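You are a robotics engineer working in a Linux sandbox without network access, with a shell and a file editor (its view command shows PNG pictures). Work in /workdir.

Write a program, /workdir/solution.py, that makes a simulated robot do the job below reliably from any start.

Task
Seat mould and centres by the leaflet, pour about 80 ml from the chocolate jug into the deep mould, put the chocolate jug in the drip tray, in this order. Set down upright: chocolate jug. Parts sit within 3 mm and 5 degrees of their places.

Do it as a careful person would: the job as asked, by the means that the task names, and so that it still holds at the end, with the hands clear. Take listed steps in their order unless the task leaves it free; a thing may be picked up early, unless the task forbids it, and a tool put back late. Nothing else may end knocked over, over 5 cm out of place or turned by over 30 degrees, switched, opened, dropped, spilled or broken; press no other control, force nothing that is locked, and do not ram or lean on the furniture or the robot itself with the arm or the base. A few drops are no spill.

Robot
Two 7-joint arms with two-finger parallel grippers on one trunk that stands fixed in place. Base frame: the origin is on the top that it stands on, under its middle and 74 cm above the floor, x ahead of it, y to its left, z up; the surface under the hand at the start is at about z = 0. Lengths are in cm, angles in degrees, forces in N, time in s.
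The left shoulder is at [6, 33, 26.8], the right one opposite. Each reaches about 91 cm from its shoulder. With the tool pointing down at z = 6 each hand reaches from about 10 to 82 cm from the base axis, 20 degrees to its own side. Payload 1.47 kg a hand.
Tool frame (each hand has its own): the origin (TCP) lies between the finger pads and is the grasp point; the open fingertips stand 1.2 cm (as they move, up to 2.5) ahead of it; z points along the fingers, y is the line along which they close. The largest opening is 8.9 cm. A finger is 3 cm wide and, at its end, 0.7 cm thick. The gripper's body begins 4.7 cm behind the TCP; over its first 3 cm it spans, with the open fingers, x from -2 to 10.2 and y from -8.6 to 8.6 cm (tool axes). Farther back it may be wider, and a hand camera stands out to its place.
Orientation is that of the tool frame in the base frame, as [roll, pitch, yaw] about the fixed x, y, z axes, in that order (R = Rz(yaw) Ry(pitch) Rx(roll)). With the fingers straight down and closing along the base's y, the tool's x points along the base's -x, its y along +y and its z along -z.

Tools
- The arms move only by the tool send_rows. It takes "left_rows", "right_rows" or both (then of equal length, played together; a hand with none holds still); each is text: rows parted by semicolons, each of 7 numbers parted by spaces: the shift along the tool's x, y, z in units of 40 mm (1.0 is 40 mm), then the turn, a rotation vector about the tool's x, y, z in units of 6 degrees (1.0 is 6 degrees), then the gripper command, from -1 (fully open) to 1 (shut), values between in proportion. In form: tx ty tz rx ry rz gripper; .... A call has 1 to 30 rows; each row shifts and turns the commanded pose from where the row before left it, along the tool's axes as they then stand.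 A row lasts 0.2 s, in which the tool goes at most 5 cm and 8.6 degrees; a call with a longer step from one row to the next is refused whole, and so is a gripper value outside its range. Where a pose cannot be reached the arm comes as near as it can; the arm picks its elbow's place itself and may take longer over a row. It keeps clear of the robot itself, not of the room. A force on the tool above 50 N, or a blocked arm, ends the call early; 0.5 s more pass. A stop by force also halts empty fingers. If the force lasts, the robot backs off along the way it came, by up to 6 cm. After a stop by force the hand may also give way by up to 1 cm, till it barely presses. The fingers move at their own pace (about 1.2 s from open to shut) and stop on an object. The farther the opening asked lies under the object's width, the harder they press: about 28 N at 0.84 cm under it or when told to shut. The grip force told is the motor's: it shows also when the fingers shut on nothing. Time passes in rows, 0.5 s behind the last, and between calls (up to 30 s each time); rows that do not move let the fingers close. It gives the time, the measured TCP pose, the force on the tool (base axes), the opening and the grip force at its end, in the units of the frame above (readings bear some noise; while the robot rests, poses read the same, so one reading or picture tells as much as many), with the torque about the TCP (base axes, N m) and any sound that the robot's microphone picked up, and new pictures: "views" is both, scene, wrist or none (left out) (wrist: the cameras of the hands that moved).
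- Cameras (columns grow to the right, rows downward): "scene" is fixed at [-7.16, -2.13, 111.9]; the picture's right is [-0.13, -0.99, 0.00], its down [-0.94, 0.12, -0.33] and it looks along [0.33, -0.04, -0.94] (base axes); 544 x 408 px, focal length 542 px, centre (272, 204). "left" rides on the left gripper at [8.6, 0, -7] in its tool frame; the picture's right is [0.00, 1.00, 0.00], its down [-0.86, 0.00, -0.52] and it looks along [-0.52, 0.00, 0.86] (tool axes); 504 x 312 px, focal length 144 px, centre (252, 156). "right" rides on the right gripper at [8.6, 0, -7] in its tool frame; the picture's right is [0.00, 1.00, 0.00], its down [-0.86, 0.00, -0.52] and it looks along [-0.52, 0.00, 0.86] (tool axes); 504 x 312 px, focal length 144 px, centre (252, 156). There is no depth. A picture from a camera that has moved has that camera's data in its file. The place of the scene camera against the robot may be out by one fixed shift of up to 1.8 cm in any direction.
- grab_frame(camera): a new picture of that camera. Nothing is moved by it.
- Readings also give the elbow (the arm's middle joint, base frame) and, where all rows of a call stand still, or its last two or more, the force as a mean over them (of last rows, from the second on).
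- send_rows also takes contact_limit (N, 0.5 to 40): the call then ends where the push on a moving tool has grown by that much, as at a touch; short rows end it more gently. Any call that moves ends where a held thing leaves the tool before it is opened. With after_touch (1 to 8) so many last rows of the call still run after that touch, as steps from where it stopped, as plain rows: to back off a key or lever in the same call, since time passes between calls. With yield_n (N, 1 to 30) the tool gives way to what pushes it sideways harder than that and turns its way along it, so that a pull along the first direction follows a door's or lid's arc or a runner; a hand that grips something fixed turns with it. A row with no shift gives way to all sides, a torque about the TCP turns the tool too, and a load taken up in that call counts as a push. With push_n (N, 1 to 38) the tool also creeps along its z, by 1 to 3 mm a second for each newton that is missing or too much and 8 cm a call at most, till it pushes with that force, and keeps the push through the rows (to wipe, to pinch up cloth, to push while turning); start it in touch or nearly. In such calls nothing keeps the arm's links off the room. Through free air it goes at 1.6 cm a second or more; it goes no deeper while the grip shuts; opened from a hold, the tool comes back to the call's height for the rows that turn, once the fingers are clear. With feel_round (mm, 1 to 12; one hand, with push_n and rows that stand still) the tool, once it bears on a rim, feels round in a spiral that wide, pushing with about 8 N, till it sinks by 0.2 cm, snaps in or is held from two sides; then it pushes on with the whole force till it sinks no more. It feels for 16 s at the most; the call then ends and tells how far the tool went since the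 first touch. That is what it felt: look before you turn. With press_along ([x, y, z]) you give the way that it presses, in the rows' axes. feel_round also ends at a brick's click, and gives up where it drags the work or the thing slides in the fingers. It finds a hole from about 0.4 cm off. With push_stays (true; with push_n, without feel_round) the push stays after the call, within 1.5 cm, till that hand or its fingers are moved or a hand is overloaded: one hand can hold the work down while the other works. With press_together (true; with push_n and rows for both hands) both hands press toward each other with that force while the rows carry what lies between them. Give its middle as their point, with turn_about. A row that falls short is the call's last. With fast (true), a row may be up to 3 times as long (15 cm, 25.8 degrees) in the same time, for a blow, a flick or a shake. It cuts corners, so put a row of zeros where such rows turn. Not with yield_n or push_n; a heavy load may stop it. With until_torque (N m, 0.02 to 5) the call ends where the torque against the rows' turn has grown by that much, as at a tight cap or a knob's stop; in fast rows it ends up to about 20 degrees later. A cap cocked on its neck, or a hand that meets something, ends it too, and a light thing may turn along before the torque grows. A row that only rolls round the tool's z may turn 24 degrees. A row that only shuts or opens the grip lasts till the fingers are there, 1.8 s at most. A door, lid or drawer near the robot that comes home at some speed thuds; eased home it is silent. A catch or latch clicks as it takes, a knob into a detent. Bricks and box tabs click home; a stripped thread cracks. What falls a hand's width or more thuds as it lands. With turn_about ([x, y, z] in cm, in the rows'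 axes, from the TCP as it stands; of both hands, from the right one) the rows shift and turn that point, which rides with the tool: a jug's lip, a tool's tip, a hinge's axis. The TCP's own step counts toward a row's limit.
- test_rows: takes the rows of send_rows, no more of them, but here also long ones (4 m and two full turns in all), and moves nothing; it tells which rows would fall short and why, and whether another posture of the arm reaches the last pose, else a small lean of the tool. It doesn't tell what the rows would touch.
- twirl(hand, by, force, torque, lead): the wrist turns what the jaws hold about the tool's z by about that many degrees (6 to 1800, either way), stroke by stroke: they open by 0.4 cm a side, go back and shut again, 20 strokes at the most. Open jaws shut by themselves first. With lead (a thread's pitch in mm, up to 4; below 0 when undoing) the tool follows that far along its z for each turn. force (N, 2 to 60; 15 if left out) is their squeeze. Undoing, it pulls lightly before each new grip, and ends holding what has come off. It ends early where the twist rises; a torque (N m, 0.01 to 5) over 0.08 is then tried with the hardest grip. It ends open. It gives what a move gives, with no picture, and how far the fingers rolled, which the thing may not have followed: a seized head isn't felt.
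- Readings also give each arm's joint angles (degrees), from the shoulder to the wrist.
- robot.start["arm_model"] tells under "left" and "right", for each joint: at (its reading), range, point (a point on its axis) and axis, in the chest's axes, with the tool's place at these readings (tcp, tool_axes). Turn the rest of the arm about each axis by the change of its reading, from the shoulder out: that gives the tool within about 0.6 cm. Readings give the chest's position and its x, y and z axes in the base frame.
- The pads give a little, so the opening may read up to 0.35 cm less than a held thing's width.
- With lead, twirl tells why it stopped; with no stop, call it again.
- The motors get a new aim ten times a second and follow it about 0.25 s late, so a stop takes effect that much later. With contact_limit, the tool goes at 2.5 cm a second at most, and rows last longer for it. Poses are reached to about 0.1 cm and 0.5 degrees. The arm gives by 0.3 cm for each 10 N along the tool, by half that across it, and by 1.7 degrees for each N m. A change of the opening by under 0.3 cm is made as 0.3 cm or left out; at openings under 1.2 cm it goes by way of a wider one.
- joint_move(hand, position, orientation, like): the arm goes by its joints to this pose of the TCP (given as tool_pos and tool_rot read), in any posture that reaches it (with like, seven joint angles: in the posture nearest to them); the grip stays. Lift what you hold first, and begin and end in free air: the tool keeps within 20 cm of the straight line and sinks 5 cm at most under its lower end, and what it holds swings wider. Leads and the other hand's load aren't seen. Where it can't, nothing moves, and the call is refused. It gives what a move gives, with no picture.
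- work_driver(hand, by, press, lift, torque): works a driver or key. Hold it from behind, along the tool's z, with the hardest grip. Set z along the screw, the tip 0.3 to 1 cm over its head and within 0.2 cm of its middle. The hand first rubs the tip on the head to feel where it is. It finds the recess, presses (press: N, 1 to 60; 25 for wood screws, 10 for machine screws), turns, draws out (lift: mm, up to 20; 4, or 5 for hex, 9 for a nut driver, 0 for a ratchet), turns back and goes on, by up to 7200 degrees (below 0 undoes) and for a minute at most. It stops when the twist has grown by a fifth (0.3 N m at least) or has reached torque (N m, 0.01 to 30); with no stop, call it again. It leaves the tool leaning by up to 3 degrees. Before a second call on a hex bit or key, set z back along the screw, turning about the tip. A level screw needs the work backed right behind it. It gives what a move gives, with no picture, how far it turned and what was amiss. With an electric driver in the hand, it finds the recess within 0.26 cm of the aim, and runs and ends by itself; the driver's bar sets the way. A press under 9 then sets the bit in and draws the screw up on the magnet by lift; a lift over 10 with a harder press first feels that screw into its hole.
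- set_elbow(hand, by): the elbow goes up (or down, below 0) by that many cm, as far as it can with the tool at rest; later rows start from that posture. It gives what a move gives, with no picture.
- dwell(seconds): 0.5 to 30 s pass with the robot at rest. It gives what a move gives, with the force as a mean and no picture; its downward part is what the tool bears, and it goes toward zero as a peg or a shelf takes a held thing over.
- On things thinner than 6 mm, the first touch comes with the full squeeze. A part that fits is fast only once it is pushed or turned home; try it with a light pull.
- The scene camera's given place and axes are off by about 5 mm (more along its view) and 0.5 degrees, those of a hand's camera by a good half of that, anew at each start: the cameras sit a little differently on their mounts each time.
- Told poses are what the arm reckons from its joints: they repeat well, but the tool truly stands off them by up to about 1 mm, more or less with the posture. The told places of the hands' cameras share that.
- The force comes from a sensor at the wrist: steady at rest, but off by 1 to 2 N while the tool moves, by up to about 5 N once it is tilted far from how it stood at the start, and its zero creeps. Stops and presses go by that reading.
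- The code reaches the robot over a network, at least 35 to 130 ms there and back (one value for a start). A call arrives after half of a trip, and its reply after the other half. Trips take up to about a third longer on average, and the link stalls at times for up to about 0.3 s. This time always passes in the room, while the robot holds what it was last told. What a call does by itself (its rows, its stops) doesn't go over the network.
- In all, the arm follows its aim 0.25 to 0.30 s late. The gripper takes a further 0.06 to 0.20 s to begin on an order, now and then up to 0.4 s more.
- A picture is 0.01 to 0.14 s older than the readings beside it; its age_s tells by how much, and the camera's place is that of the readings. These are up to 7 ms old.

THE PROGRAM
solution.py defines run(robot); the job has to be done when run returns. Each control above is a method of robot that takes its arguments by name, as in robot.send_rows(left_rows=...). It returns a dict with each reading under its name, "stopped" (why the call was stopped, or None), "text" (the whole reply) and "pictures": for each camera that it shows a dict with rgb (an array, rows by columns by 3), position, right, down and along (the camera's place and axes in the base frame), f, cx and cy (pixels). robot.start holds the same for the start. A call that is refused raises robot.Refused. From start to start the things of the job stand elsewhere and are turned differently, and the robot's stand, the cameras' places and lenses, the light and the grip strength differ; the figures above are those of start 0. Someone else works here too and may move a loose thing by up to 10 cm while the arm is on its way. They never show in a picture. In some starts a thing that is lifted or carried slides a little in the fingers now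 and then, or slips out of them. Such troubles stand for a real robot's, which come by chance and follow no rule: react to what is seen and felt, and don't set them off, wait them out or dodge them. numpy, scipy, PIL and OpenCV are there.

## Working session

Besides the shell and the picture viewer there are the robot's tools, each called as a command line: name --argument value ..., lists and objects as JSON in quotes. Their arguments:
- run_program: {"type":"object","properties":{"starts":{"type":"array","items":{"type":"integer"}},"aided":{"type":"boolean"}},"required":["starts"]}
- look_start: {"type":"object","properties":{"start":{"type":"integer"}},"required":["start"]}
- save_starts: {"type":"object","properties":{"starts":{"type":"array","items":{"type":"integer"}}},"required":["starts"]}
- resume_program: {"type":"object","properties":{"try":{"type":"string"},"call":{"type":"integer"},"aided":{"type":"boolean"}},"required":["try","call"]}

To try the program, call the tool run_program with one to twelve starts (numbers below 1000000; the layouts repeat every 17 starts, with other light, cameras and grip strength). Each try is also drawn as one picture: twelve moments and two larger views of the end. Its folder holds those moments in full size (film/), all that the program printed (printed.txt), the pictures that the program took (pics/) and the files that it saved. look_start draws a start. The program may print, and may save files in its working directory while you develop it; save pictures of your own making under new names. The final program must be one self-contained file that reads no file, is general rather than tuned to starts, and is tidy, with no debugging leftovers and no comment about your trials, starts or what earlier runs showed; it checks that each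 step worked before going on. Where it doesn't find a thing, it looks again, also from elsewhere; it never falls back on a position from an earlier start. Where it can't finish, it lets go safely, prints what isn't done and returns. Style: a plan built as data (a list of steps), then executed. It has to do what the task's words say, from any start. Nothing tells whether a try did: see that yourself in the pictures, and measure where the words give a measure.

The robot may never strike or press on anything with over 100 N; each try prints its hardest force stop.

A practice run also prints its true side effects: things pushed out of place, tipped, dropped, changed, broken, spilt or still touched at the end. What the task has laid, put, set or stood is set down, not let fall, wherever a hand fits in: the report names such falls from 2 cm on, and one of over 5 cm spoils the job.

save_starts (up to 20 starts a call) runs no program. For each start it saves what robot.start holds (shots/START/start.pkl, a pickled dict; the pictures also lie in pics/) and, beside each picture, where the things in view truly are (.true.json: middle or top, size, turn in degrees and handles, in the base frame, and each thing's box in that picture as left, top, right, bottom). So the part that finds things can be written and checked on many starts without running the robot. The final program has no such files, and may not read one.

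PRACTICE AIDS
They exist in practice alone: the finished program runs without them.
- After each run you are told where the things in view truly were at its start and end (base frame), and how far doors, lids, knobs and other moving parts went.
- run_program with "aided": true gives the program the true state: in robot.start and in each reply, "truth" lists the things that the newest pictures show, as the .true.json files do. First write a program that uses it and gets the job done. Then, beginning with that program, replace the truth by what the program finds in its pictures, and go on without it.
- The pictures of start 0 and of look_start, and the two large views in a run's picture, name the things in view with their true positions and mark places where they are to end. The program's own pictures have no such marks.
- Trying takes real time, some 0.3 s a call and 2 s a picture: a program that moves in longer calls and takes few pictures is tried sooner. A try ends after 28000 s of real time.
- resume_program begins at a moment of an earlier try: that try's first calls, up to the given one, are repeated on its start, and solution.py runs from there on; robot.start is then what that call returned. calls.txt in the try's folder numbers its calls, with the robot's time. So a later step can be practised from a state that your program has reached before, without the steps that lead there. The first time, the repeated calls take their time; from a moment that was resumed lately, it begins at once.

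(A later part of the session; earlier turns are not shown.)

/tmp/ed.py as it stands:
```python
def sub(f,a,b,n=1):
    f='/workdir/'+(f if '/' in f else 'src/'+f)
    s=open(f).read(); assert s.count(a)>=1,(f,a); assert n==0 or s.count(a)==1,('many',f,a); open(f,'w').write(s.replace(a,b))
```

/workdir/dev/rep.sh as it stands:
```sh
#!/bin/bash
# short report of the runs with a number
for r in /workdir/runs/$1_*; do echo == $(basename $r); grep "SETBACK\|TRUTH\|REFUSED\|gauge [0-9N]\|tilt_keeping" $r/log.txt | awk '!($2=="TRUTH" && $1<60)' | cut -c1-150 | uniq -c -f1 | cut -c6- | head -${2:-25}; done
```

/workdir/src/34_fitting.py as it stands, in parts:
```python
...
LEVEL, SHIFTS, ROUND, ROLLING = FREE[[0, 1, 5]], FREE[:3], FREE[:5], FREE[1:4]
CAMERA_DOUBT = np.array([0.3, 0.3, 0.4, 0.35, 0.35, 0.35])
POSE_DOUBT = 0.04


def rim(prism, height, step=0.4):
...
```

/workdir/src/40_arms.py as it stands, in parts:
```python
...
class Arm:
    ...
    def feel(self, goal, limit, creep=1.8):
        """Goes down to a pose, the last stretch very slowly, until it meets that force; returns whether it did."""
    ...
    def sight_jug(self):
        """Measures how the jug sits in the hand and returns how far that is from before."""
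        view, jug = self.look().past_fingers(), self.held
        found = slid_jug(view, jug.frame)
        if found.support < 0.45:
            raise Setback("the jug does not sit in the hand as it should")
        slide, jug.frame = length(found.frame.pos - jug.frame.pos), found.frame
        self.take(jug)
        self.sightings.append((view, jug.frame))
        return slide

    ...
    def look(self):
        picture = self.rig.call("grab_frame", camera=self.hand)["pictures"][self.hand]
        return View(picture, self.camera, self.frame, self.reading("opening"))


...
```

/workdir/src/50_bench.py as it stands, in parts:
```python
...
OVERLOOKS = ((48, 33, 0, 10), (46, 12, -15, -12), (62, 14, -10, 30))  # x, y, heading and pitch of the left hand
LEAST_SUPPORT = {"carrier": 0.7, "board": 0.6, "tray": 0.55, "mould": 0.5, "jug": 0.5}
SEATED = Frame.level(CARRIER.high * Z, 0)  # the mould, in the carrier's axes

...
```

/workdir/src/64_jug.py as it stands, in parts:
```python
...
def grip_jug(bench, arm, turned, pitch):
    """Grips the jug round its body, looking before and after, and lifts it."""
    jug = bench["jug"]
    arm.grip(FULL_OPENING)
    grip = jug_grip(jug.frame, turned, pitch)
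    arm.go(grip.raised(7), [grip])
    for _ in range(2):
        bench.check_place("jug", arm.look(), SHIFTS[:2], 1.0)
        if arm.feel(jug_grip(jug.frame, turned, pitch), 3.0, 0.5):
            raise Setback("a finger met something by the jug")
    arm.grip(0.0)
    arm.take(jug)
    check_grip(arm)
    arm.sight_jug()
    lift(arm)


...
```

View /tmp/m.png

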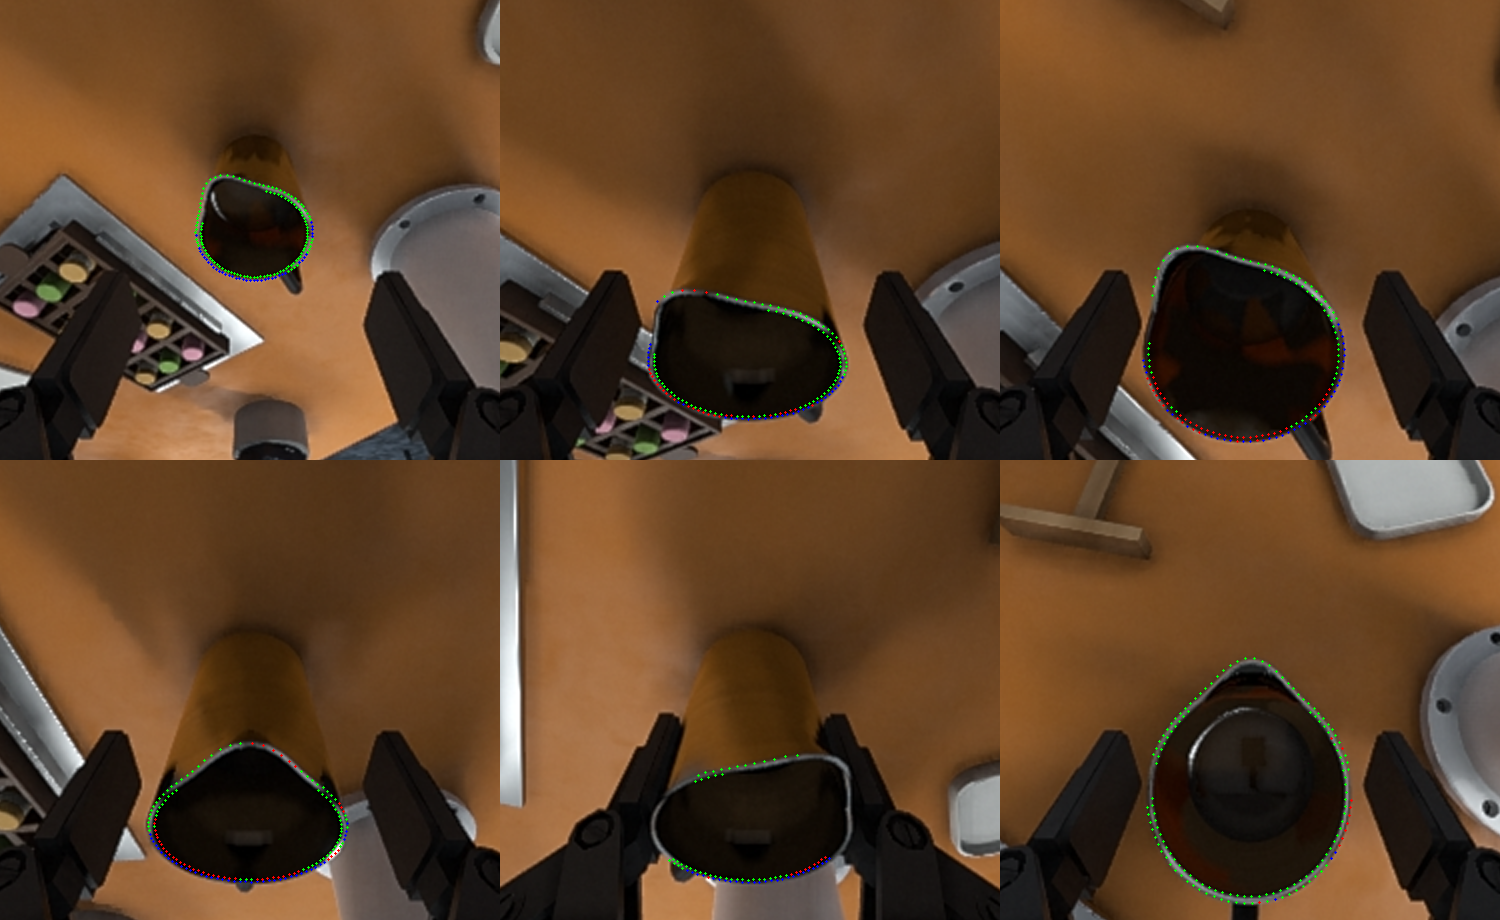

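```bash
cd /workdir && ./py - <<'E'
from ed import sub
sub('64_jug.py','arm.look(), SHIFTS[:2], 1.0)','arm.look(), SHIFTS, 1.0)')
sub('50_bench.py','LEAST_SUPPORT = {"carrier": 0.7, "board": 0.6, "tray": 0.55, "mould": 0.5, "jug": 0.5}\n','')
sub('34_fitting.py','POSE_DOUBT = 0.04\n','POSE_DOUBT = 0.04\nLEAST_SUPPORT = {"carrier": 0.7, "board": 0.6, "tray": 0.55, "mould": 0.5, "jug": 0.45}\n')
sub('40_arms.py','found.support < 0.45:','found.support < LEAST_SUPPORT["jug"]:')
E
./build.sh dev/log.py
```

```text
(no output)
```

run_program --starts '[215,216,217,218,219,220,204,205,206]' --aided true

```text
start 215: the program ran to its end; ended at 715 s after 454 calls; force stops 0; side effects: none; picture: runs/036_start215/film.png
truly, at the start (base frame, cm): steel carrier middle [20.7, 3.4, 0.7], turned -5.0 degrees; deep mould middle [41.7, -27.4, 3.0], turned -89.0 degrees; marshmallow centre middle [22.6, 39.6, 1.8], turned -97.0 degrees; biscuit centre middle [29.1, 41.2, 1.8], turned -117.0 degrees; marzipan centre middle [48.7, 43.3, 1.0], turned 4.0 degrees; biscuit centre middle [25.5, 34.5, 1.8], turned -146.0 degrees; marzipan centre middle [33.3, 35.1, 1.8], turned -129.0 degrees; marshmallow centre middle [20.4, 35.1, 1.8], turned -17.0 degrees; marshmallow centre middle [21.3, 29.3, 1.8], turned -97.0 degrees; marzipan centre middle [52.3, 29.3, 1.0], turned 111.0 degrees; biscuit centre middle [26.4, 28.6, 1.8], turned -97.0 degrees; marzipan centre middle [43.1, 30.8, 1.0], turned 162.0 degrees; biscuit centre middle [25.8, 23.5, 1.8], turned -97.0 degrees; marshmallow centre middle [20.6, 24.1, 1.8], turned -97.0 degrees; chocolate jug middle [23.5, -16.6, 4.3], turned 111.0 degrees; drip tray top [20.1, -36.3, 0.4], turned -95.0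 degrees
truly, at the end (base frame, cm): steel carrier middle [20.7, 3.4, 0.7], turned -5.0 degrees; deep mould middle [20.7, 3.4, 1.5], turned -4.0 degrees; marshmallow centre middle [27.9, 6.4, 1.9], turned -128.0 degrees; biscuit centre middle [14.1, 7.5, 1.9], turned -158.0 degrees; marzipan centre middle [18.7, 7.0, 1.9], turned -70.0 degrees; biscuit centre middle [23.1, 6.7, 1.9], turned -146.0 degrees; marzipan centre middle [22.6, -0.5, 1.9], turned 157.0 degrees; marshmallow centre middle [18.4, 3.5, 1.9], turned -2.0 degrees; marshmallow centre middle [23.0, 3.3, 1.9], turned -113.0 degrees; marzipan centre middle [13.9, 3.9, 1.9], turned 51.0 degrees; biscuit centre middle [18.1, -0.1, 1.9], turned -97.0 degrees; marzipan centre middle [27.4, 2.7, 1.9], turned 116.0 degrees; biscuit centre middle [27.2, -0.8, 1.9], turned -112.0 degrees; marshmallow centre middle [13.6, 0.4, 1.9], turned -97.0 degrees; chocolate jug middle [20.2, -35.6, 4.7], turned 72.0 degrees; drip tray top [20.1, -36.3, 0.4], turned -95.0 degrees
All done.
real 1186 cpu 39 pics 144

start 216: the program ran to its end; ended at 963 s after 619 calls; force stops 0; side effects: none; picture: runs/036_start216/film.png
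truly, at the start (base frame, cm): steel carrier middle [35.7, 7.8, 0.7], turned 2.0 degrees; deep mould middle [48.8, -29.3, 3.0], turned -84.0 degrees; marshmallow centre middle [14.3, 39.8, 1.0], turned 143.0 degrees; biscuit centre middle [39.1, 52.8, 1.0], turned -67.0 degrees; marzipan centre middle [53.4, 40.6, 1.8], turned -99.0 degrees; biscuit centre middle [43.0, 35.2, 1.8], turned -86.0 degrees; marzipan centre middle [47.8, 35.6, 1.8], turned 119.0 degrees; marshmallow centre middle [21.5, 29.1, 1.0], turned -31.0 degrees; marshmallow centre middle [26.8, 35.9, 1.0], turned -156.0 degrees; marzipan centre middle [48.1, 29.5, 1.8], turned -109.0 degrees; biscuit centre middle [43.1, 31.1, 1.8], turned -109.0 degrees; marzipan centre middle [45.9, 22.6, 1.8], turned 34.0 degrees; biscuit centre middle [41.5, 26.2, 1.8], turned -109.0 degrees; marshmallow centre middle [34.9, 26.7, 1.8], turned 36.0 degrees; chocolate jug middle [23.3, -16.2, 4.3], turned -139.0 degrees; drip tray top [26.2, -34.4, 0.4], turned -129.0 degrees
truly, at the end (base frame, cm): steel carrier middle [35.7, 7.8, 0.7], turned 2.0 degrees; deep mould middle [35.7, 7.9, 1.5], turned 2.0 degrees; marshmallow centre middle [42.4, 11.6, 1.9], turned -55.0 degrees; biscuit centre middle [28.6, 11.3, 1.9], turned -142.0 degrees; marzipan centre middle [33.2, 11.3, 1.9], turned -130.0 degrees; biscuit centre middle [37.9, 11.5, 1.9], turned -131.0 degrees; marzipan centre middle [28.7, 7.6, 1.9], turned 43.0 degrees; marshmallow centre middle [37.9, 7.9, 1.9], turned -63.0 degrees; marshmallow centre middle [33.3, 7.8, 1.9], turned -171.0 degrees; marzipan centre middle [42.6, 7.9, 1.9], turned -139.0 degrees; biscuit centre middle [33.4, 4.2, 1.9], turned -162.0 degrees; marzipan centre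 middle [38.0, 4.3, 1.9], turned 4.0 degrees; biscuit centre middle [42.6, 4.5, 1.9], turned -139.0 degrees; marshmallow centre middle [28.8, 4.1, 1.9], turned 37.0 degrees; chocolate jug middle [26.0, -33.7, 4.7], turned 106.0 degrees; drip tray top [26.3, -34.4, 0.4], turned -129.0 degrees
seat a marshmallow centre in row 3, place 1: the right arm fell short of [15. 39.  3.]
seat a marshmallow centre in row 3, place 1: the right arm finds no clear way to [15. 39.  7.]
seat a marshmallow centre in row 3, place 1: the right arm finds no clear way to [15. 39.  8.]
seat a marshmallow centre in row 3, place 1: the right arm finds no clear way to [15. 39.  7.]
seat a marshmallow centre in row 3, place 1: the right arm fell short of [16. 39.  3.]
seat a marshmallow centre in row 3, place 1: the left arm finds no clear way to [30. 58.  8.]
seat a biscuit centre in row 1, place 3: the biscuit centre is not where it should be between the fingers
seat a biscuit centre in row 1, place 3: the biscuit centre is not to be seen where it was
seat a marzipan centre in row 2, place 4: the left arm was stopped: stopped in row 1 (left hand): the held thing left the tool; the commanded pose is now the measured one
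seat a marzipan centre in row 3, place 3: the left arm was stopped: stopped in row 1 (left hand): the held thing left the tool; the commanded pose is now the measured one
All done.
real 1557 cpu 125 pics 183

start 217: the program ran to its end; ended at 865 s after 567 calls; force stops 0; side effects: none; picture: runs/036_start217/film.png
truly, at the start (base frame, cm): steel carrier middle [41.1, 8.4, 0.7], turned -88.0 degrees; deep mould middle [49.1, -21.6, 3.0], turned -68.0 degrees; marshmallow centre middle [28.8, 45.9, 1.8], turned -111.0 degrees; biscuit centre middle [33.7, 44.0, 1.8], turned -111.0 degrees; marzipan centre middle [54.0, 43.9, 1.0], turned -159.0 degrees; biscuit centre middle [31.8, 39.1, 1.8], turned -111.0 degrees; marzipan centre middle [39.8, 36.9, 1.8], turned 86.0 degrees; marshmallow centre middle [26.9, 41.0, 1.8], turned -111.0 degrees; marshmallow centre middle [23.4, 35.3, 1.8], turned 117.0 degrees; marzipan centre middle [46.7, 32.4, 1.0], turned 76.0 degrees; biscuit centre middle [34.6, 35.9, 1.8], turned -74.0 degrees; marzipan centre middle [53.6, 13.4, 1.0], turned 24.0 degrees; biscuit centre middle [27.5, 30.4, 1.8], turned 109.0 degrees; marshmallow centre middle [23.1, 31.4, 1.8], turned -111.0 degrees; chocolate jug middle [17.3, -15.8, 4.3], turned -144.0 degrees; drip tray top [30.1, -36.5, 0.4], turned -79.0 degrees
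truly, at the end (base frame, cm): steel carrier middle [41.1, 8.4, 0.7], turned -88.0 degrees; deep mould middle [41.1, 8.4, 1.5], turned -88.0 degrees; marshmallow centre middle [45.0, 1.6, 1.9], turned 174.0 degrees; biscuit centre middle [44.4, 15.2, 1.9], turned -156.0 degrees; marzipan centre middle [44.7, 10.7, 1.9], turned 156.0 degrees; biscuit centre middle [44.9, 6.2, 1.9], turned -155.0 degrees; marzipan centre middle [40.8, 15.2, 1.9], turned 55.0 degrees; marshmallow centre middle [41.2, 10.7, 1.9], turned -141.0 degrees; marshmallow centre middle [41.2, 6.2, 1.9], turned 86.0 degrees; marzipan centre middle [41.4, 1.5, 1.9], turned 30.0 degrees; biscuit centre middle [37.5, 10.5, 1.9], turned -119.0 degrees; marzipan centre middle [37.7, 6.0, 1.9], turned 9.0 degrees; biscuit centre middle [37.8, 1.4, 1.9], turned 79.0 degrees; marshmallow centre middle [37.4, 15.1, 1.9], turned -127.0 degrees; chocolate jug middle [29.8, -35.9, 4.7], turned 109.0 degrees; drip tray top [30.1, -36.5, 0.4], turned -79.0 degrees
All done.
real 1461 cpu 41 pics 176

start 218: the program ran to its end; ended at 958 s after 595 calls; force stops 0; side effects: none; picture: runs/036_start218/film.png
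truly, at the start (base frame, cm): steel carrier middle [26.2, -2.4, 0.7], turned 7.0 degrees; deep mould middle [46.1, -28.0, 3.0], turned -99.0 degrees; marshmallow centre middle [38.5, 44.1, 1.0], turned 86.0 degrees; biscuit centre middle [32.2, 36.5, 1.8], turned 81.0 degrees; marzipan centre middle [52.0, 34.0, 1.0], turned 97.0 degrees; biscuit centre middle [34.0, 31.5, 1.8], turned -22.0 degrees; marzipan centre middle [37.2, 29.3, 1.8], turned -89.0 degrees; marshmallow centre middle [23.4, 37.5, 1.0], turned -116.0 degrees; marshmallow centre middle [22.5, 29.2, 1.8], turned 38.0 degrees; marzipan centre middle [47.8, 29.4, 1.0], turned -137.0 degrees; biscuit centre middle [30.7, 23.6, 1.8], turned 42.0 degrees; marzipan centre middle [30.1, 14.8, 1.8], turned 80.0 degrees; biscuit centre middle [23.6, 20.3, 1.8], turned -95.0 degrees; marshmallow centre middle [15.5, 22.9, 1.0], turned 59.0 degrees; chocolate jug middle [24.9, -23.4, 4.3], turned 47.0 degrees; drip tray top [21.5, -42.2, 0.4], turned -62.0 degrees
truly, at the end (base frame, cm): steel carrier middle [26.2, -2.4, 0.7], turned 7.0 degrees; deep mould middle [26.2, -2.3, 1.5], turned 7.0 degrees; marshmallow centre middle [32.5, 2.1, 1.9], turned 11.0 degrees; marzipan centre middle [33.0, -1.4, 1.9], turned -104.0 degrees; marzipan centre middle [19.4, -3.3, 1.9], turned 163.0 degrees; biscuit centre middle [24.4, -6.2, 1.9], turned 27.0 degrees; marzipan centre middle [28.9, -5.6, 1.9], turned 66.0 degrees; biscuit centre middle [33.4, -5.0, 1.9], turned -124.0 degrees; marshmallow centre middle [19.8, -6.7, 1.9], turned -169.0 degrees; chocolate jug middle [21.6, -41.6, 4.7], turned 73.0 degrees; drip tray top [21.5, -42.2, 0.4], turned -62.0 degrees; mould rest middle [46.1, -28.0, 1.0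], turned -99.0 degrees; white board middle [29.6, 27.2, 0.4], turned -119.0 degrees; leaflet middle [65.3, -5.5, 13.3], turned -89.0 degrees
seat a marshmallow centre in row 1, place 4: the right arm fell short of [16. 23.  3.]
seat a marshmallow centre in row 2, place 3: the marshmallow centre is not to be seen where it was
seat a marshmallow centre in row 2, place 3: the marshmallow centre is not to be seen where it was
All done.
real 1570 cpu 63 pics 168

start 219: the program ran to its end; ended at 805 s after 534 calls; force stops 0; side effects: none; picture: runs/036_start219/film.png
truly, at the start (base frame, cm): steel carrier middle [21.8, -6.8, 0.7], turned -161.0 degrees; deep mould middle [45.1, -33.0, 3.0], turned -90.0 degrees; marshmallow centre middle [45.2, 36.2, 1.0], turned -173.0 degrees; biscuit centre middle [34.8, 43.1, 1.0], turned -174.0 degrees; marzipan centre middle [54.2, 30.4, 1.8], turned 8.0 degrees; biscuit centre middle [48.2, 24.3, 1.8], turned 103.0 degrees; marzipan centre middle [55.3, 22.5, 1.8], turned 150.0 degrees; marshmallow centre middle [16.5, 30.2, 1.0], turned 26.0 degrees; marshmallow centre middle [25.3, 12.3, 1.0], turned -15.0 degrees; marzipan centre middle [54.5, 18.4, 1.8], turned 108.0 degrees; biscuit centre middle [49.6, 20.2, 1.8], turned -147.0 degrees; marzipan centre middle [53.6, 11.1, 1.8], turned 57.0 degrees; biscuit centre middle [33.7, 11.2, 1.0], turned -146.0 degrees; marshmallow centre middle [23.7, 19.1, 1.0], turned -70.0 degrees; chocolate jug middle [31.3, -25.5, 4.3], turned 106.0 degrees; drip tray top [23.2, -42.2, 0.4], turned -103.0 degrees
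truly, at the end (base frame, cm): steel carrier middle [21.8, -6.8, 0.7], turned -161.0 degrees; deep mould middle [21.9, -6.7, 1.5], turned 19.0 degrees; marshmallow centre middle [27.4, -1.0, 1.9], turned 128.0 degrees; biscuit centre middle [14.3, -5.4, 1.9], turned 97.0 degrees; marzipan centre middle [18.7, -4.0, 1.9], turned -67.0 degrees; biscuit centre middle [22.9, -2.4, 1.9], turned 43.0 degrees; marzipan centre middle [15.4, -8.8, 1.9], turned 90.0 degrees; marshmallow centre middle [19.6, -7.4, 1.9], turned 73.0 degrees; marshmallow centre middle [16.5, -12.3, 1.9], turned -45.0 degrees; marzipan centre middle [28.4, -4.6, 1.9], turned 48.0 degrees; biscuit centre middle [20.9, -10.8, 1.9], turned 138.0 degrees; marzipan centre middle [25.2, -9.4, 1.9], turned 42.0 degrees; biscuit centre middle [29.6, -7.9, 1.9], turned -161.0 degrees; marshmallow centre middle [24.1, -5.9, 1.9], turned -87.0 degrees; chocolate jug middle [23.1, -41.4, 4.7], turned 102.0 degrees; drip tray top [23.2, -42.2, 0.4], turned -103.0 degrees
check that all centres are seated: some centres had to be seated again
All done.
real 1323 cpu 37 pics 152

start 220: the program ran to its end; ended at 950 s after 598 calls; force stops 0; side effects: none; picture: runs/036_start220/film.png
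truly, at the start (base frame, cm): steel carrier middle [28.1, -4.0, 0.7], turned 4.0 degrees; deep mould middle [41.4, -31.9, 3.0], turned -86.0 degrees; marshmallow centre middle [26.3, 43.4, 1.0], turned -171.0 degrees; biscuit centre middle [30.5, 38.3, 1.8], turned -83.0 degrees; marzipan centre middle [36.8, 44.7, 1.0], turned -168.0 degrees; biscuit centre middle [31.1, 33.1, 1.8], turned -83.0 degrees; marzipan centre middle [44.7, 25.9, 1.0], turned 6.0 degrees; marshmallow centre middle [23.1, 29.4, 1.8], turned -100.0 degrees; marshmallow centre middle [28.5, 24.8, 1.8], turned 109.0 degrees; marzipan centre middle [49.5, 24.8, 1.0], turned -153.0 degrees; biscuit centre middle [31.7, 27.9, 1.8], turned -83.0 degrees; marzipan centre middle [40.5, 8.8, 1.0], turned 99.0 degrees; biscuit centre middle [44.4, 3.1, 1.0], turned -147.0 degrees; marshmallow centre middle [33.4, 10.0, 1.0], turned -96.0 degrees; chocolate jug middle [21.5, -23.4, 4.3], turned 59.0 degrees; drip tray top [23.5, -38.7, 0.4], turned -61.0 degrees
truly, at the end (base frame, cm): steel carrier middle [28.1, -4.0, 0.7], turned 4.0 degrees; deep mould middle [28.1, -3.9, 1.5], turned 4.0 degrees; marshmallow centre middle [34.7, 0.2, 1.9], turned 13.0 degrees; biscuit centre middle [21.1, -0.9, 1.9], turned -160.0 degrees; marzipan centre middle [25.6, -0.5, 1.9], turned -45.0 degrees; biscuit centre middle [30.2, -0.2, 1.9], turned -99.0 degrees; marzipan centre middle [35.0, -3.4, 1.9], turned -39.0 degrees; marshmallow centre middle [25.8, -4.1, 1.9], turned -111.0 degrees; marshmallow centre middle [30.5, -3.9, 1.9], turned 94.0 degrees; marzipan centre middle [21.4, -4.4, 1.9], turned 146.0 degrees; biscuit centre middle [26.1, -7.7, 1.9], turned -98.0 degrees; marzipan centre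 middle [30.8, -7.4, 1.9], turned 68.0 degrees; biscuit centre middle [35.2, -7.0, 1.9], turned -163.0 degrees; marshmallow centre middle [21.6, -8.1, 1.9], turned -126.0 degrees; chocolate jug middle [23.4, -38.1, 4.7], turned 104.0 degrees; drip tray top [23.5, -38.7, 0.4], turned -61.0 degrees
seat a marshmallow centre in row 3, place 1: the marshmallow is not in the left hand
pour 80 ml into the mould: the jug has slid in the hand
All done.
real 1526 cpu 52 pics 183

start 204: the program ran to its end; ended at 858 s after 578 calls; force stops 0; side effects: none; picture: runs/036_start204/film.png
truly, at the start (base frame, cm): steel carrier middle [20.7, -8.2, 0.7], turned 9.0 degrees; deep mould middle [46.6, -37.2, 3.0], turned -82.0 degrees; marshmallow centre middle [24.6, 34.8, 1.0], turned -32.0 degrees; biscuit centre middle [42.3, 38.3, 1.3], turned -122.0 degrees; marzipan centre middle [49.6, 38.6, 1.0], turned 179.0 degrees; biscuit centre middle [43.8, 28.7, 1.8], turned 21.0 degrees; marzipan centre middle [52.6, 26.8, 1.8], turned 75.0 degrees; marshmallow centre middle [35.1, 28.6, 1.0], turned -89.0 degrees; marshmallow centre middle [23.2, 10.4, 1.0], turned -125.0 degrees; marzipan centre middle [49.8, 22.5, 1.8], turned 76.0 degrees; biscuit centre middle [42.9, 23.7, 1.8], turned 46.0 degrees; marzipan centre middle [40.9, 2.8, 1.0], turned 42.0 degrees; biscuit centre middle [50.2, 9.4, 1.0], turned 78.0 degrees; marshmallow centre middle [18.5, 11.3, 1.0], turned -159.0 degrees; chocolate jug middle [26.2, -27.4, 4.3], turned -128.0 degrees; drip tray top [26.7, -43.1, 0.4], turned -73.0 degrees
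truly, at the end (base frame, cm): steel carrier middle [20.7, -8.2, 0.7], turned 9.0 degrees; deep mould middle [20.7, -8.1, 1.5], turned 9.0 degrees; marshmallow centre middle [26.9, -3.4, 1.9], turned -47.0 degrees; biscuit centre middle [13.4, -5.7, 1.9], turned 96.0 degrees; marzipan centre middle [17.9, -4.9, 1.9], turned -9.0 degrees; biscuit centre middle [22.5, -4.2, 1.9], turned -35.0 degrees; marzipan centre middle [14.0, -9.3, 1.9], turned 0.0 degrees; marshmallow centre middle [18.5, -8.5, 1.9], turned 152.0 degrees; marshmallow centre middle [14.5, -12.8, 1.9], turned -158.0 degrees; marzipan centre middle [27.4, -7.1, 1.9], turned 30.0 degrees; biscuit centre middle [19.1, -12.0, 1.9], turned -8.0 degrees; marzipan centre middle [23.5, -11.4, 1.9], turned 12.0 degrees; biscuit centre middle [28.1, -10.7, 1.9], turned 47.0 degrees; marshmallow centre middle [23.0, -7.7, 1.9], turned -174.0 degrees; chocolate jug middle [26.6, -43.0, 4.7], turned 105.0 degrees; drip tray top [26.7, -43.1, 0.4], turned -73.0 degrees
All done.
real 1477 cpu 40 pics 172

start 205: the program ran to its end; ended at 829 s after 507 calls; force stops 0; side effects: none; picture: runs/036_start205/film.png
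truly, at the start (base frame, cm): steel carrier middle [27.9, -8.6, 0.7], turned 170.0 degrees; deep mould middle [48.8, -34.0, 3.0], turned -89.0 degrees; marshmallow centre middle [22.6, 33.9, 1.8], turned -74.0 degrees; biscuit centre middle [27.6, 35.3, 1.8], turned -74.0 degrees; marzipan centre middle [34.6, 43.0, 1.0], turned 10.0 degrees; biscuit centre middle [32.7, 31.0, 1.8], turned -95.0 degrees; marzipan centre middle [60.2, 20.2, 1.0], turned 32.0 degrees; marshmallow centre middle [24.1, 28.9, 1.8], turned -74.0 degrees; marshmallow centre middle [25.5, 23.9, 1.8], turned -74.0 degrees; marzipan centre middle [36.7, 27.7, 1.8], turned 47.0 degrees; biscuit centre middle [31.2, 21.6, 1.8], turned 42.0 degrees; marzipan centre middle [46.3, -1.0, 1.0], turned -177.0 degrees; biscuit centre middle [42.7, 10.5, 1.0], turned 117.0 degrees; marshmallow centre middle [26.2, 16.0, 1.8], turned 142.0 degrees; chocolate jug middle [35.2, -27.1, 4.3], turned -128.0 degrees; drip tray top [27.5, -47.9, 0.4], turned -114.0 degrees
truly, at the end (base frame, cm): steel carrier middle [27.9, -8.6, 0.7], turned 170.0 degrees; deep mould middle [27.9, -8.6, 1.5], turned -10.0 degrees; marshmallow centre middle [35.3, -6.2, 1.9], turned -103.0 degrees; biscuit centre middle [21.8, -3.9, 1.9], turned -89.0 degrees; marzipan centre middle [26.3, -4.9, 1.9], turned -77.0 degrees; biscuit centre middle [30.7, -5.6, 1.9], turned -110.0 degrees; marzipan centre middle [21.1, -7.6, 1.9], turned -149.0 degrees; marshmallow centre middle [25.7, -8.3, 1.9], turned -89.0 degrees; marshmallow centre middle [30.1, -9.1, 1.9], turned -103.0 degrees; marzipan centre middle [34.6, -9.7, 1.9], turned 18.0 degrees; biscuit centre middle [25.0, -11.8, 1.9], turned 28.0 degrees; marzipan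 centre middle [29.5, -12.6, 1.9], turned -177.0 degrees; biscuit centre middle [34.0, -13.4, 1.9], turned 87.0 degrees; marshmallow centre middle [20.5, -11.0, 1.9], turned 128.0 degrees; chocolate jug middle [28.0, -47.3, 4.7], turned 55.0 degrees; drip tray top [27.5, -47.9, 0.4], turned -114.0 degrees
seat a marzipan centre in row 3, place 3: the left arm finds no clear way to [49. 42.  7.]
stand the jug in the drip tray: the jug has slid in the hand
All done.
real 1349 cpu 70 pics 155

start 206: the program ran to its end; ended at 903 s after 567 calls; force stops 0; side effects: none; picture: runs/036_start206/film.png
truly, at the start (base frame, cm): steel carrier middle [27.9, 4.9, 0.7], turned 144.0 degrees; deep mould middle [50.8, -27.2, 3.0], turned -107.0 degrees; marshmallow centre middle [29.2, 44.5, 1.0], turned 80.0 degrees; biscuit centre middle [40.4, 42.3, 1.8], turned -88.0 degrees; marzipan centre middle [48.3, 45.6, 1.8], turned 91.0 degrees; biscuit centre middle [40.5, 37.1, 1.8], turned -88.0 degrees; marzipan centre middle [54.4, 42.8, 1.0], turned 17.0 degrees; marshmallow centre middle [29.6, 35.8, 1.0], turned 91.0 degrees; marshmallow centre middle [34.6, 30.2, 1.8], turned 37.0 degrees; marzipan centre middle [51.7, 30.6, 1.0], turned -95.0 degrees; biscuit centre middle [40.7, 31.9, 1.8], turned -88.0 degrees; marzipan centre middle [50.8, 9.7, 1.0], turned -22.0 degrees; biscuit centre middle [43.1, 24.6, 1.8], turned 169.0 degrees; marshmallow centre middle [35.2, 24.2, 1.8], turned -171.0 degrees; chocolate jug middle [21.4, -17.0, 4.3], turned 179.0 degrees; drip tray top [29.9, -35.8, 0.4], turned -54.0 degrees
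truly, at the end (base frame, cm): steel carrier middle [27.9, 4.9, 0.7], turned 144.0 degrees; deep mould middle [27.9, 4.8, 1.5], turned -35.0 degrees; marshmallow centre middle [35.5, 3.8, 1.9], turned -41.0 degrees; biscuit centre middle [24.3, 11.8, 1.9], turned -159.0 degrees; marzipan centre middle [22.2, 8.7, 1.9], turned 17.0 degrees; biscuit centre middle [31.8, 6.4, 1.9], turned -150.0 degrees; marzipan centre middle [28.0, 9.0, 1.9], turned -43.0 degrees; marshmallow centre middle [26.0, 6.1, 1.9], turned 30.0 degrees; marshmallow centre middle [29.9, 3.5, 1.9], turned 23.0 degrees; marzipan centre middle [33.4, 0.7, 1.9], turned 160.0 degrees; biscuit centre middle [23.9, 3.3, 1.9], turned -149.0 degrees; marzipan centre middle [27.5, 0.5, 1.9], turned -51.0 degrees; biscuit centre middle [31.4, -2.1, 1.9], turned 124.0 degrees; marshmallow centre middle [20.2, 5.9, 1.9], turned -172.0 degrees; chocolate jug middle [29.6, -35.1, 4.7], turned 109.0 degrees; drip tray top [29.9, -35.8, 0.4], turned -54.0 degrees
seat a biscuit centre in row 3, place 4: the biscuit centre is not to be seen where it was
All done.
real 1388 cpu 43 pics 173
```

```bash
cd /workdir && dev/rep.sh 036 22 | grep -v "TRUTH.* 0 -> .* 0$"
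```

```text
== 036_start204
 1  222.0     TRUTH marshmallow centre [30.  24.1  1.4] 24 -> [30.  23.6  1. ] 0
 1  583.8     TRUTH marzipan centre [54.1 45.   1.4] 24 -> [53.6 44.9  1. ] 0
 1  715.3     gauge 97.8263749278018
 1  715.3     tilt_keeping 60.4405730731183
 1  715.3     tilt_keeping 85.57619438807524
 1  764.3     gauge 38.500992672062786
 1  814.5     gauge None
 1  845.1     TRUTH chocolate jug [ 26.5 -42.5   4.7] 4 -> [ 26.6 -43.    4.7] 0
== 036_start205
 2  507.5   REFUSED joint_move was refused: it found no way there; nothing moved left [47.0, 71.0, -55.0, 158.0, 0.0, -87.0, 58.0] [49.5 41.7  7. ]
 1  507.5 SETBACK the left arm finds no clear way to [49. 42.  7.]
 1  577.4     TRUTH marzipan centre [51.  42.   1.3] 15 -> [50.6 41.9  1. ] 0
 1  671.8     gauge 96.37149953670209
 1  671.8     tilt_keeping 60.80445869909443
 1  671.8     tilt_keeping 86.42479713153297
 1  721.0     gauge 16.891166239670525
 1  745.8 SETBACK the jug has slid in the hand
 2  745.8   REFUSED joint_move was refused: it found no way there; nothing moved right [-19.0, 1.0, -7.0, 161.0, -103.0, -35.0, 31.0] [ 36.1 -25.4   9.4]
 2  745.8   REFUSED joint_move was refused: it found no way there; nothing moved right [-13.0, 1.0, -13.0, 162.0, -103.0, -35.0, 31.0] [ 36.1 -25.3   9.3
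 2  752.2   REFUSED joint_move was refused: it found no way there; nothing moved right [-19.0, 1.0, -7.0, 161.0, -103.0, -35.0, 31.0] [ 36.2 -25.5   9.3]
 1  758.9     TRUTH chocolate jug [ 52.8 -36.8   5.9] 9 -> [ 53.6 -36.9   4.3] 0
== 036_start206
 3  111.0     TRUTH marzipan centre [48.3 45.6  1.8] 0 -> [51.7 30.6  1. ] 90
 1  231.2     TRUTH marshmallow centre [51.   3.   1.3] 14 -> [50.9  2.8  1. ] 0
 1  270.1     TRUTH marzipan centre [48.3 45.6  1.8] 0 -> [51.7 30.6  1. ] 90
 1  432.0     TRUTH biscuit centre [44.1 40.3  1.8] 0 -> [45.4 39.7  1.8] 1
 1  436.2     TRUTH biscuit centre [45.4 39.7  1.8] 1 -> [46.3 39.2  1.8] 0
 1  455.0 SETBACK the biscuit centre is not to be seen where it was
 1  555.5     TRUTH marzipan centre [54.1 21.   1.3] 24 -> [53.6 21.3  1. ] 0
 1  792.3     gauge 97.5590302011353
 1  792.3     tilt_keeping 60.50734815794341
 1  792.3     tilt_keeping 85.72607726914757
 1  840.2     gauge 13.035918071769055
== 036_start215
 1  607.8     gauge 96.80051018151562
 1  607.8     tilt_keeping 60.697188052413
 1  607.8     tilt_keeping 86.16727620009493
 1  658.4     gauge 0.0
== 036_start216
 1  199.4 SETBACK the right arm fell short of [15. 39.  3.]
 1  206.9   REFUSED joint_move was refused: it found no way there; nothing moved right [68.0, 61.0, 17.0, 56.0, 10.0, 58.0, 101.0] [15.  39.5  7.1]
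 1  206.9 SETBACK the right arm finds no clear way to [15. 39.  7.]
 2  211.7   REFUSED joint_move was refused: it found no way there; nothing moved right [69.0, 60.0, 15.0, 57.0, 12.0, 58.0, -80.0] [15.1 39.2  7.6]
 1  213.1 SETBACK the right arm finds no clear way to [15. 39.  8.]
 1  221.5   REFUSED joint_move was refused: it found no way there; nothing moved right [68.0, 61.0, 17.0, 56.0, 10.0, 58.0, 101.0] [15.  39.5  7.1]
 1  221.5 SETBACK the right arm finds no clear way to [15. 39.  7.]
 1  226.7   REFUSED joint_move was refused: it found no way there; nothing moved right [61.0, 60.0, 22.0, 63.0, 21.0, 54.0, -90.0] [15.5 39.   7.3]
 1  230.1 SETBACK the right arm fell short of [16. 39.  3.]
 2  294.5   REFUSED joint_move was refused: it found no way there; nothing moved left [-18.0, 3.0, 3.0, 167.0, 71.0, -32.0, -16.0] [29.5 58.4  7.6]
 1  294.5 SETBACK the left arm finds no clear way to [30. 58.  8.]
 1  444.2 SETBACK the biscuit centre is not where it should be between the fingers
 1  447.6 SETBACK the biscuit centre is not to be seen where it was
 2  607.3 SETBACK the left arm was stopped: stopped in row 1 (left hand): the held thing left the tool; the commanded pose is now the measured one
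 1  710.6   REFUSED joint_move was refused: it found no way there; nothing moved left [-14.0, -1.0, 5.0, 125.0, -2.0, 41.0, -66.0] [56.5 41.4 21.7]
 1  863.8     gauge 99.04037858944378
 1  863.8     tilt_keeping 60.136947665158445
 1  863.8     tilt_keeping 84.91908108621358
 1  908.3     gauge 12.767341704440136
== 036_start217
 1  699.0     gauge 97.85573035671499
 1  699.0     tilt_keeping 60.433237798388234
 1  699.0     tilt_keeping 85.55973204857055
 1  750.5     gauge 31.329006367405075
 1  803.4     gauge 22.873047415119842
== 036_start218
 1  110.4   REFUSED joint_move was refused: it found no way there; nothing moved right [61.0, 28.0, 16.0, 110.0, 11.0, 39.0, -83.0] [16.  22.7  7. ]
 1  121.5 SETBACK the right arm fell short of [16. 23.  3.]
 1  218.9     TRUTH marshmallow centre [48.  12.2  1.4] 156 -> [47.8 11.7  1. ] 180
 2  336.7 SETBACK the marshmallow centre is not to be seen where it was
 1  428.8     TRUTH marshmallow centre [48.  12.   1.5] 24 -> [47.9 11.5  1. ] 0
 1  455.2     TRUTH marshmallow centre [24.  -2.5  5.2] 1 -> [19.8 -6.7  1.9] 180
 2  491.6     TRUTH marshmallow centre [24.  -2.6  1.9] 0 -> [19.8 -6.7  1.9] 180
 1  853.9     gauge 96.86344197801601
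 1  853.9     tilt_keeping 60.68142553565836
 1  853.9     tilt_keeping 86.1299787723924
 1  907.5     gauge 0.0
== 036_start219
 1  657.6 SETBACK some centres had to be seated again
 1  711.3     gauge 97.37869517609657
 1  711.3     tilt_keeping 60.552552941791006
 1  711.3     tilt_keeping 85.82823625654811
 1  761.9     gauge 18.85081210928666
== 036_start220
 1  253.6 SETBACK the marshmallow is not in the left hand
 1  318.6     TRUTH marshmallow centre [42.1 57.1  1.9] 14 -> [41.9 56.8  1. ] 0
 1  423.7     TRUTH marzipan centre [44.7 25.9  1. ] 0 -> [36.8 44.7  1. ] 90
 1  648.0     TRUTH marzipan centre [42.1 54.   1.4] 24 -> [41.6 54.   1. ] 0
 1  743.7 SETBACK the jug has slid in the hand
 1  826.4     gauge 100.34560071517564
 1  826.4     tilt_keeping 59.81033529588817
 1  826.4     tilt_keeping 84.2578317640369
 1  877.5     gauge 9.03579394372773
```

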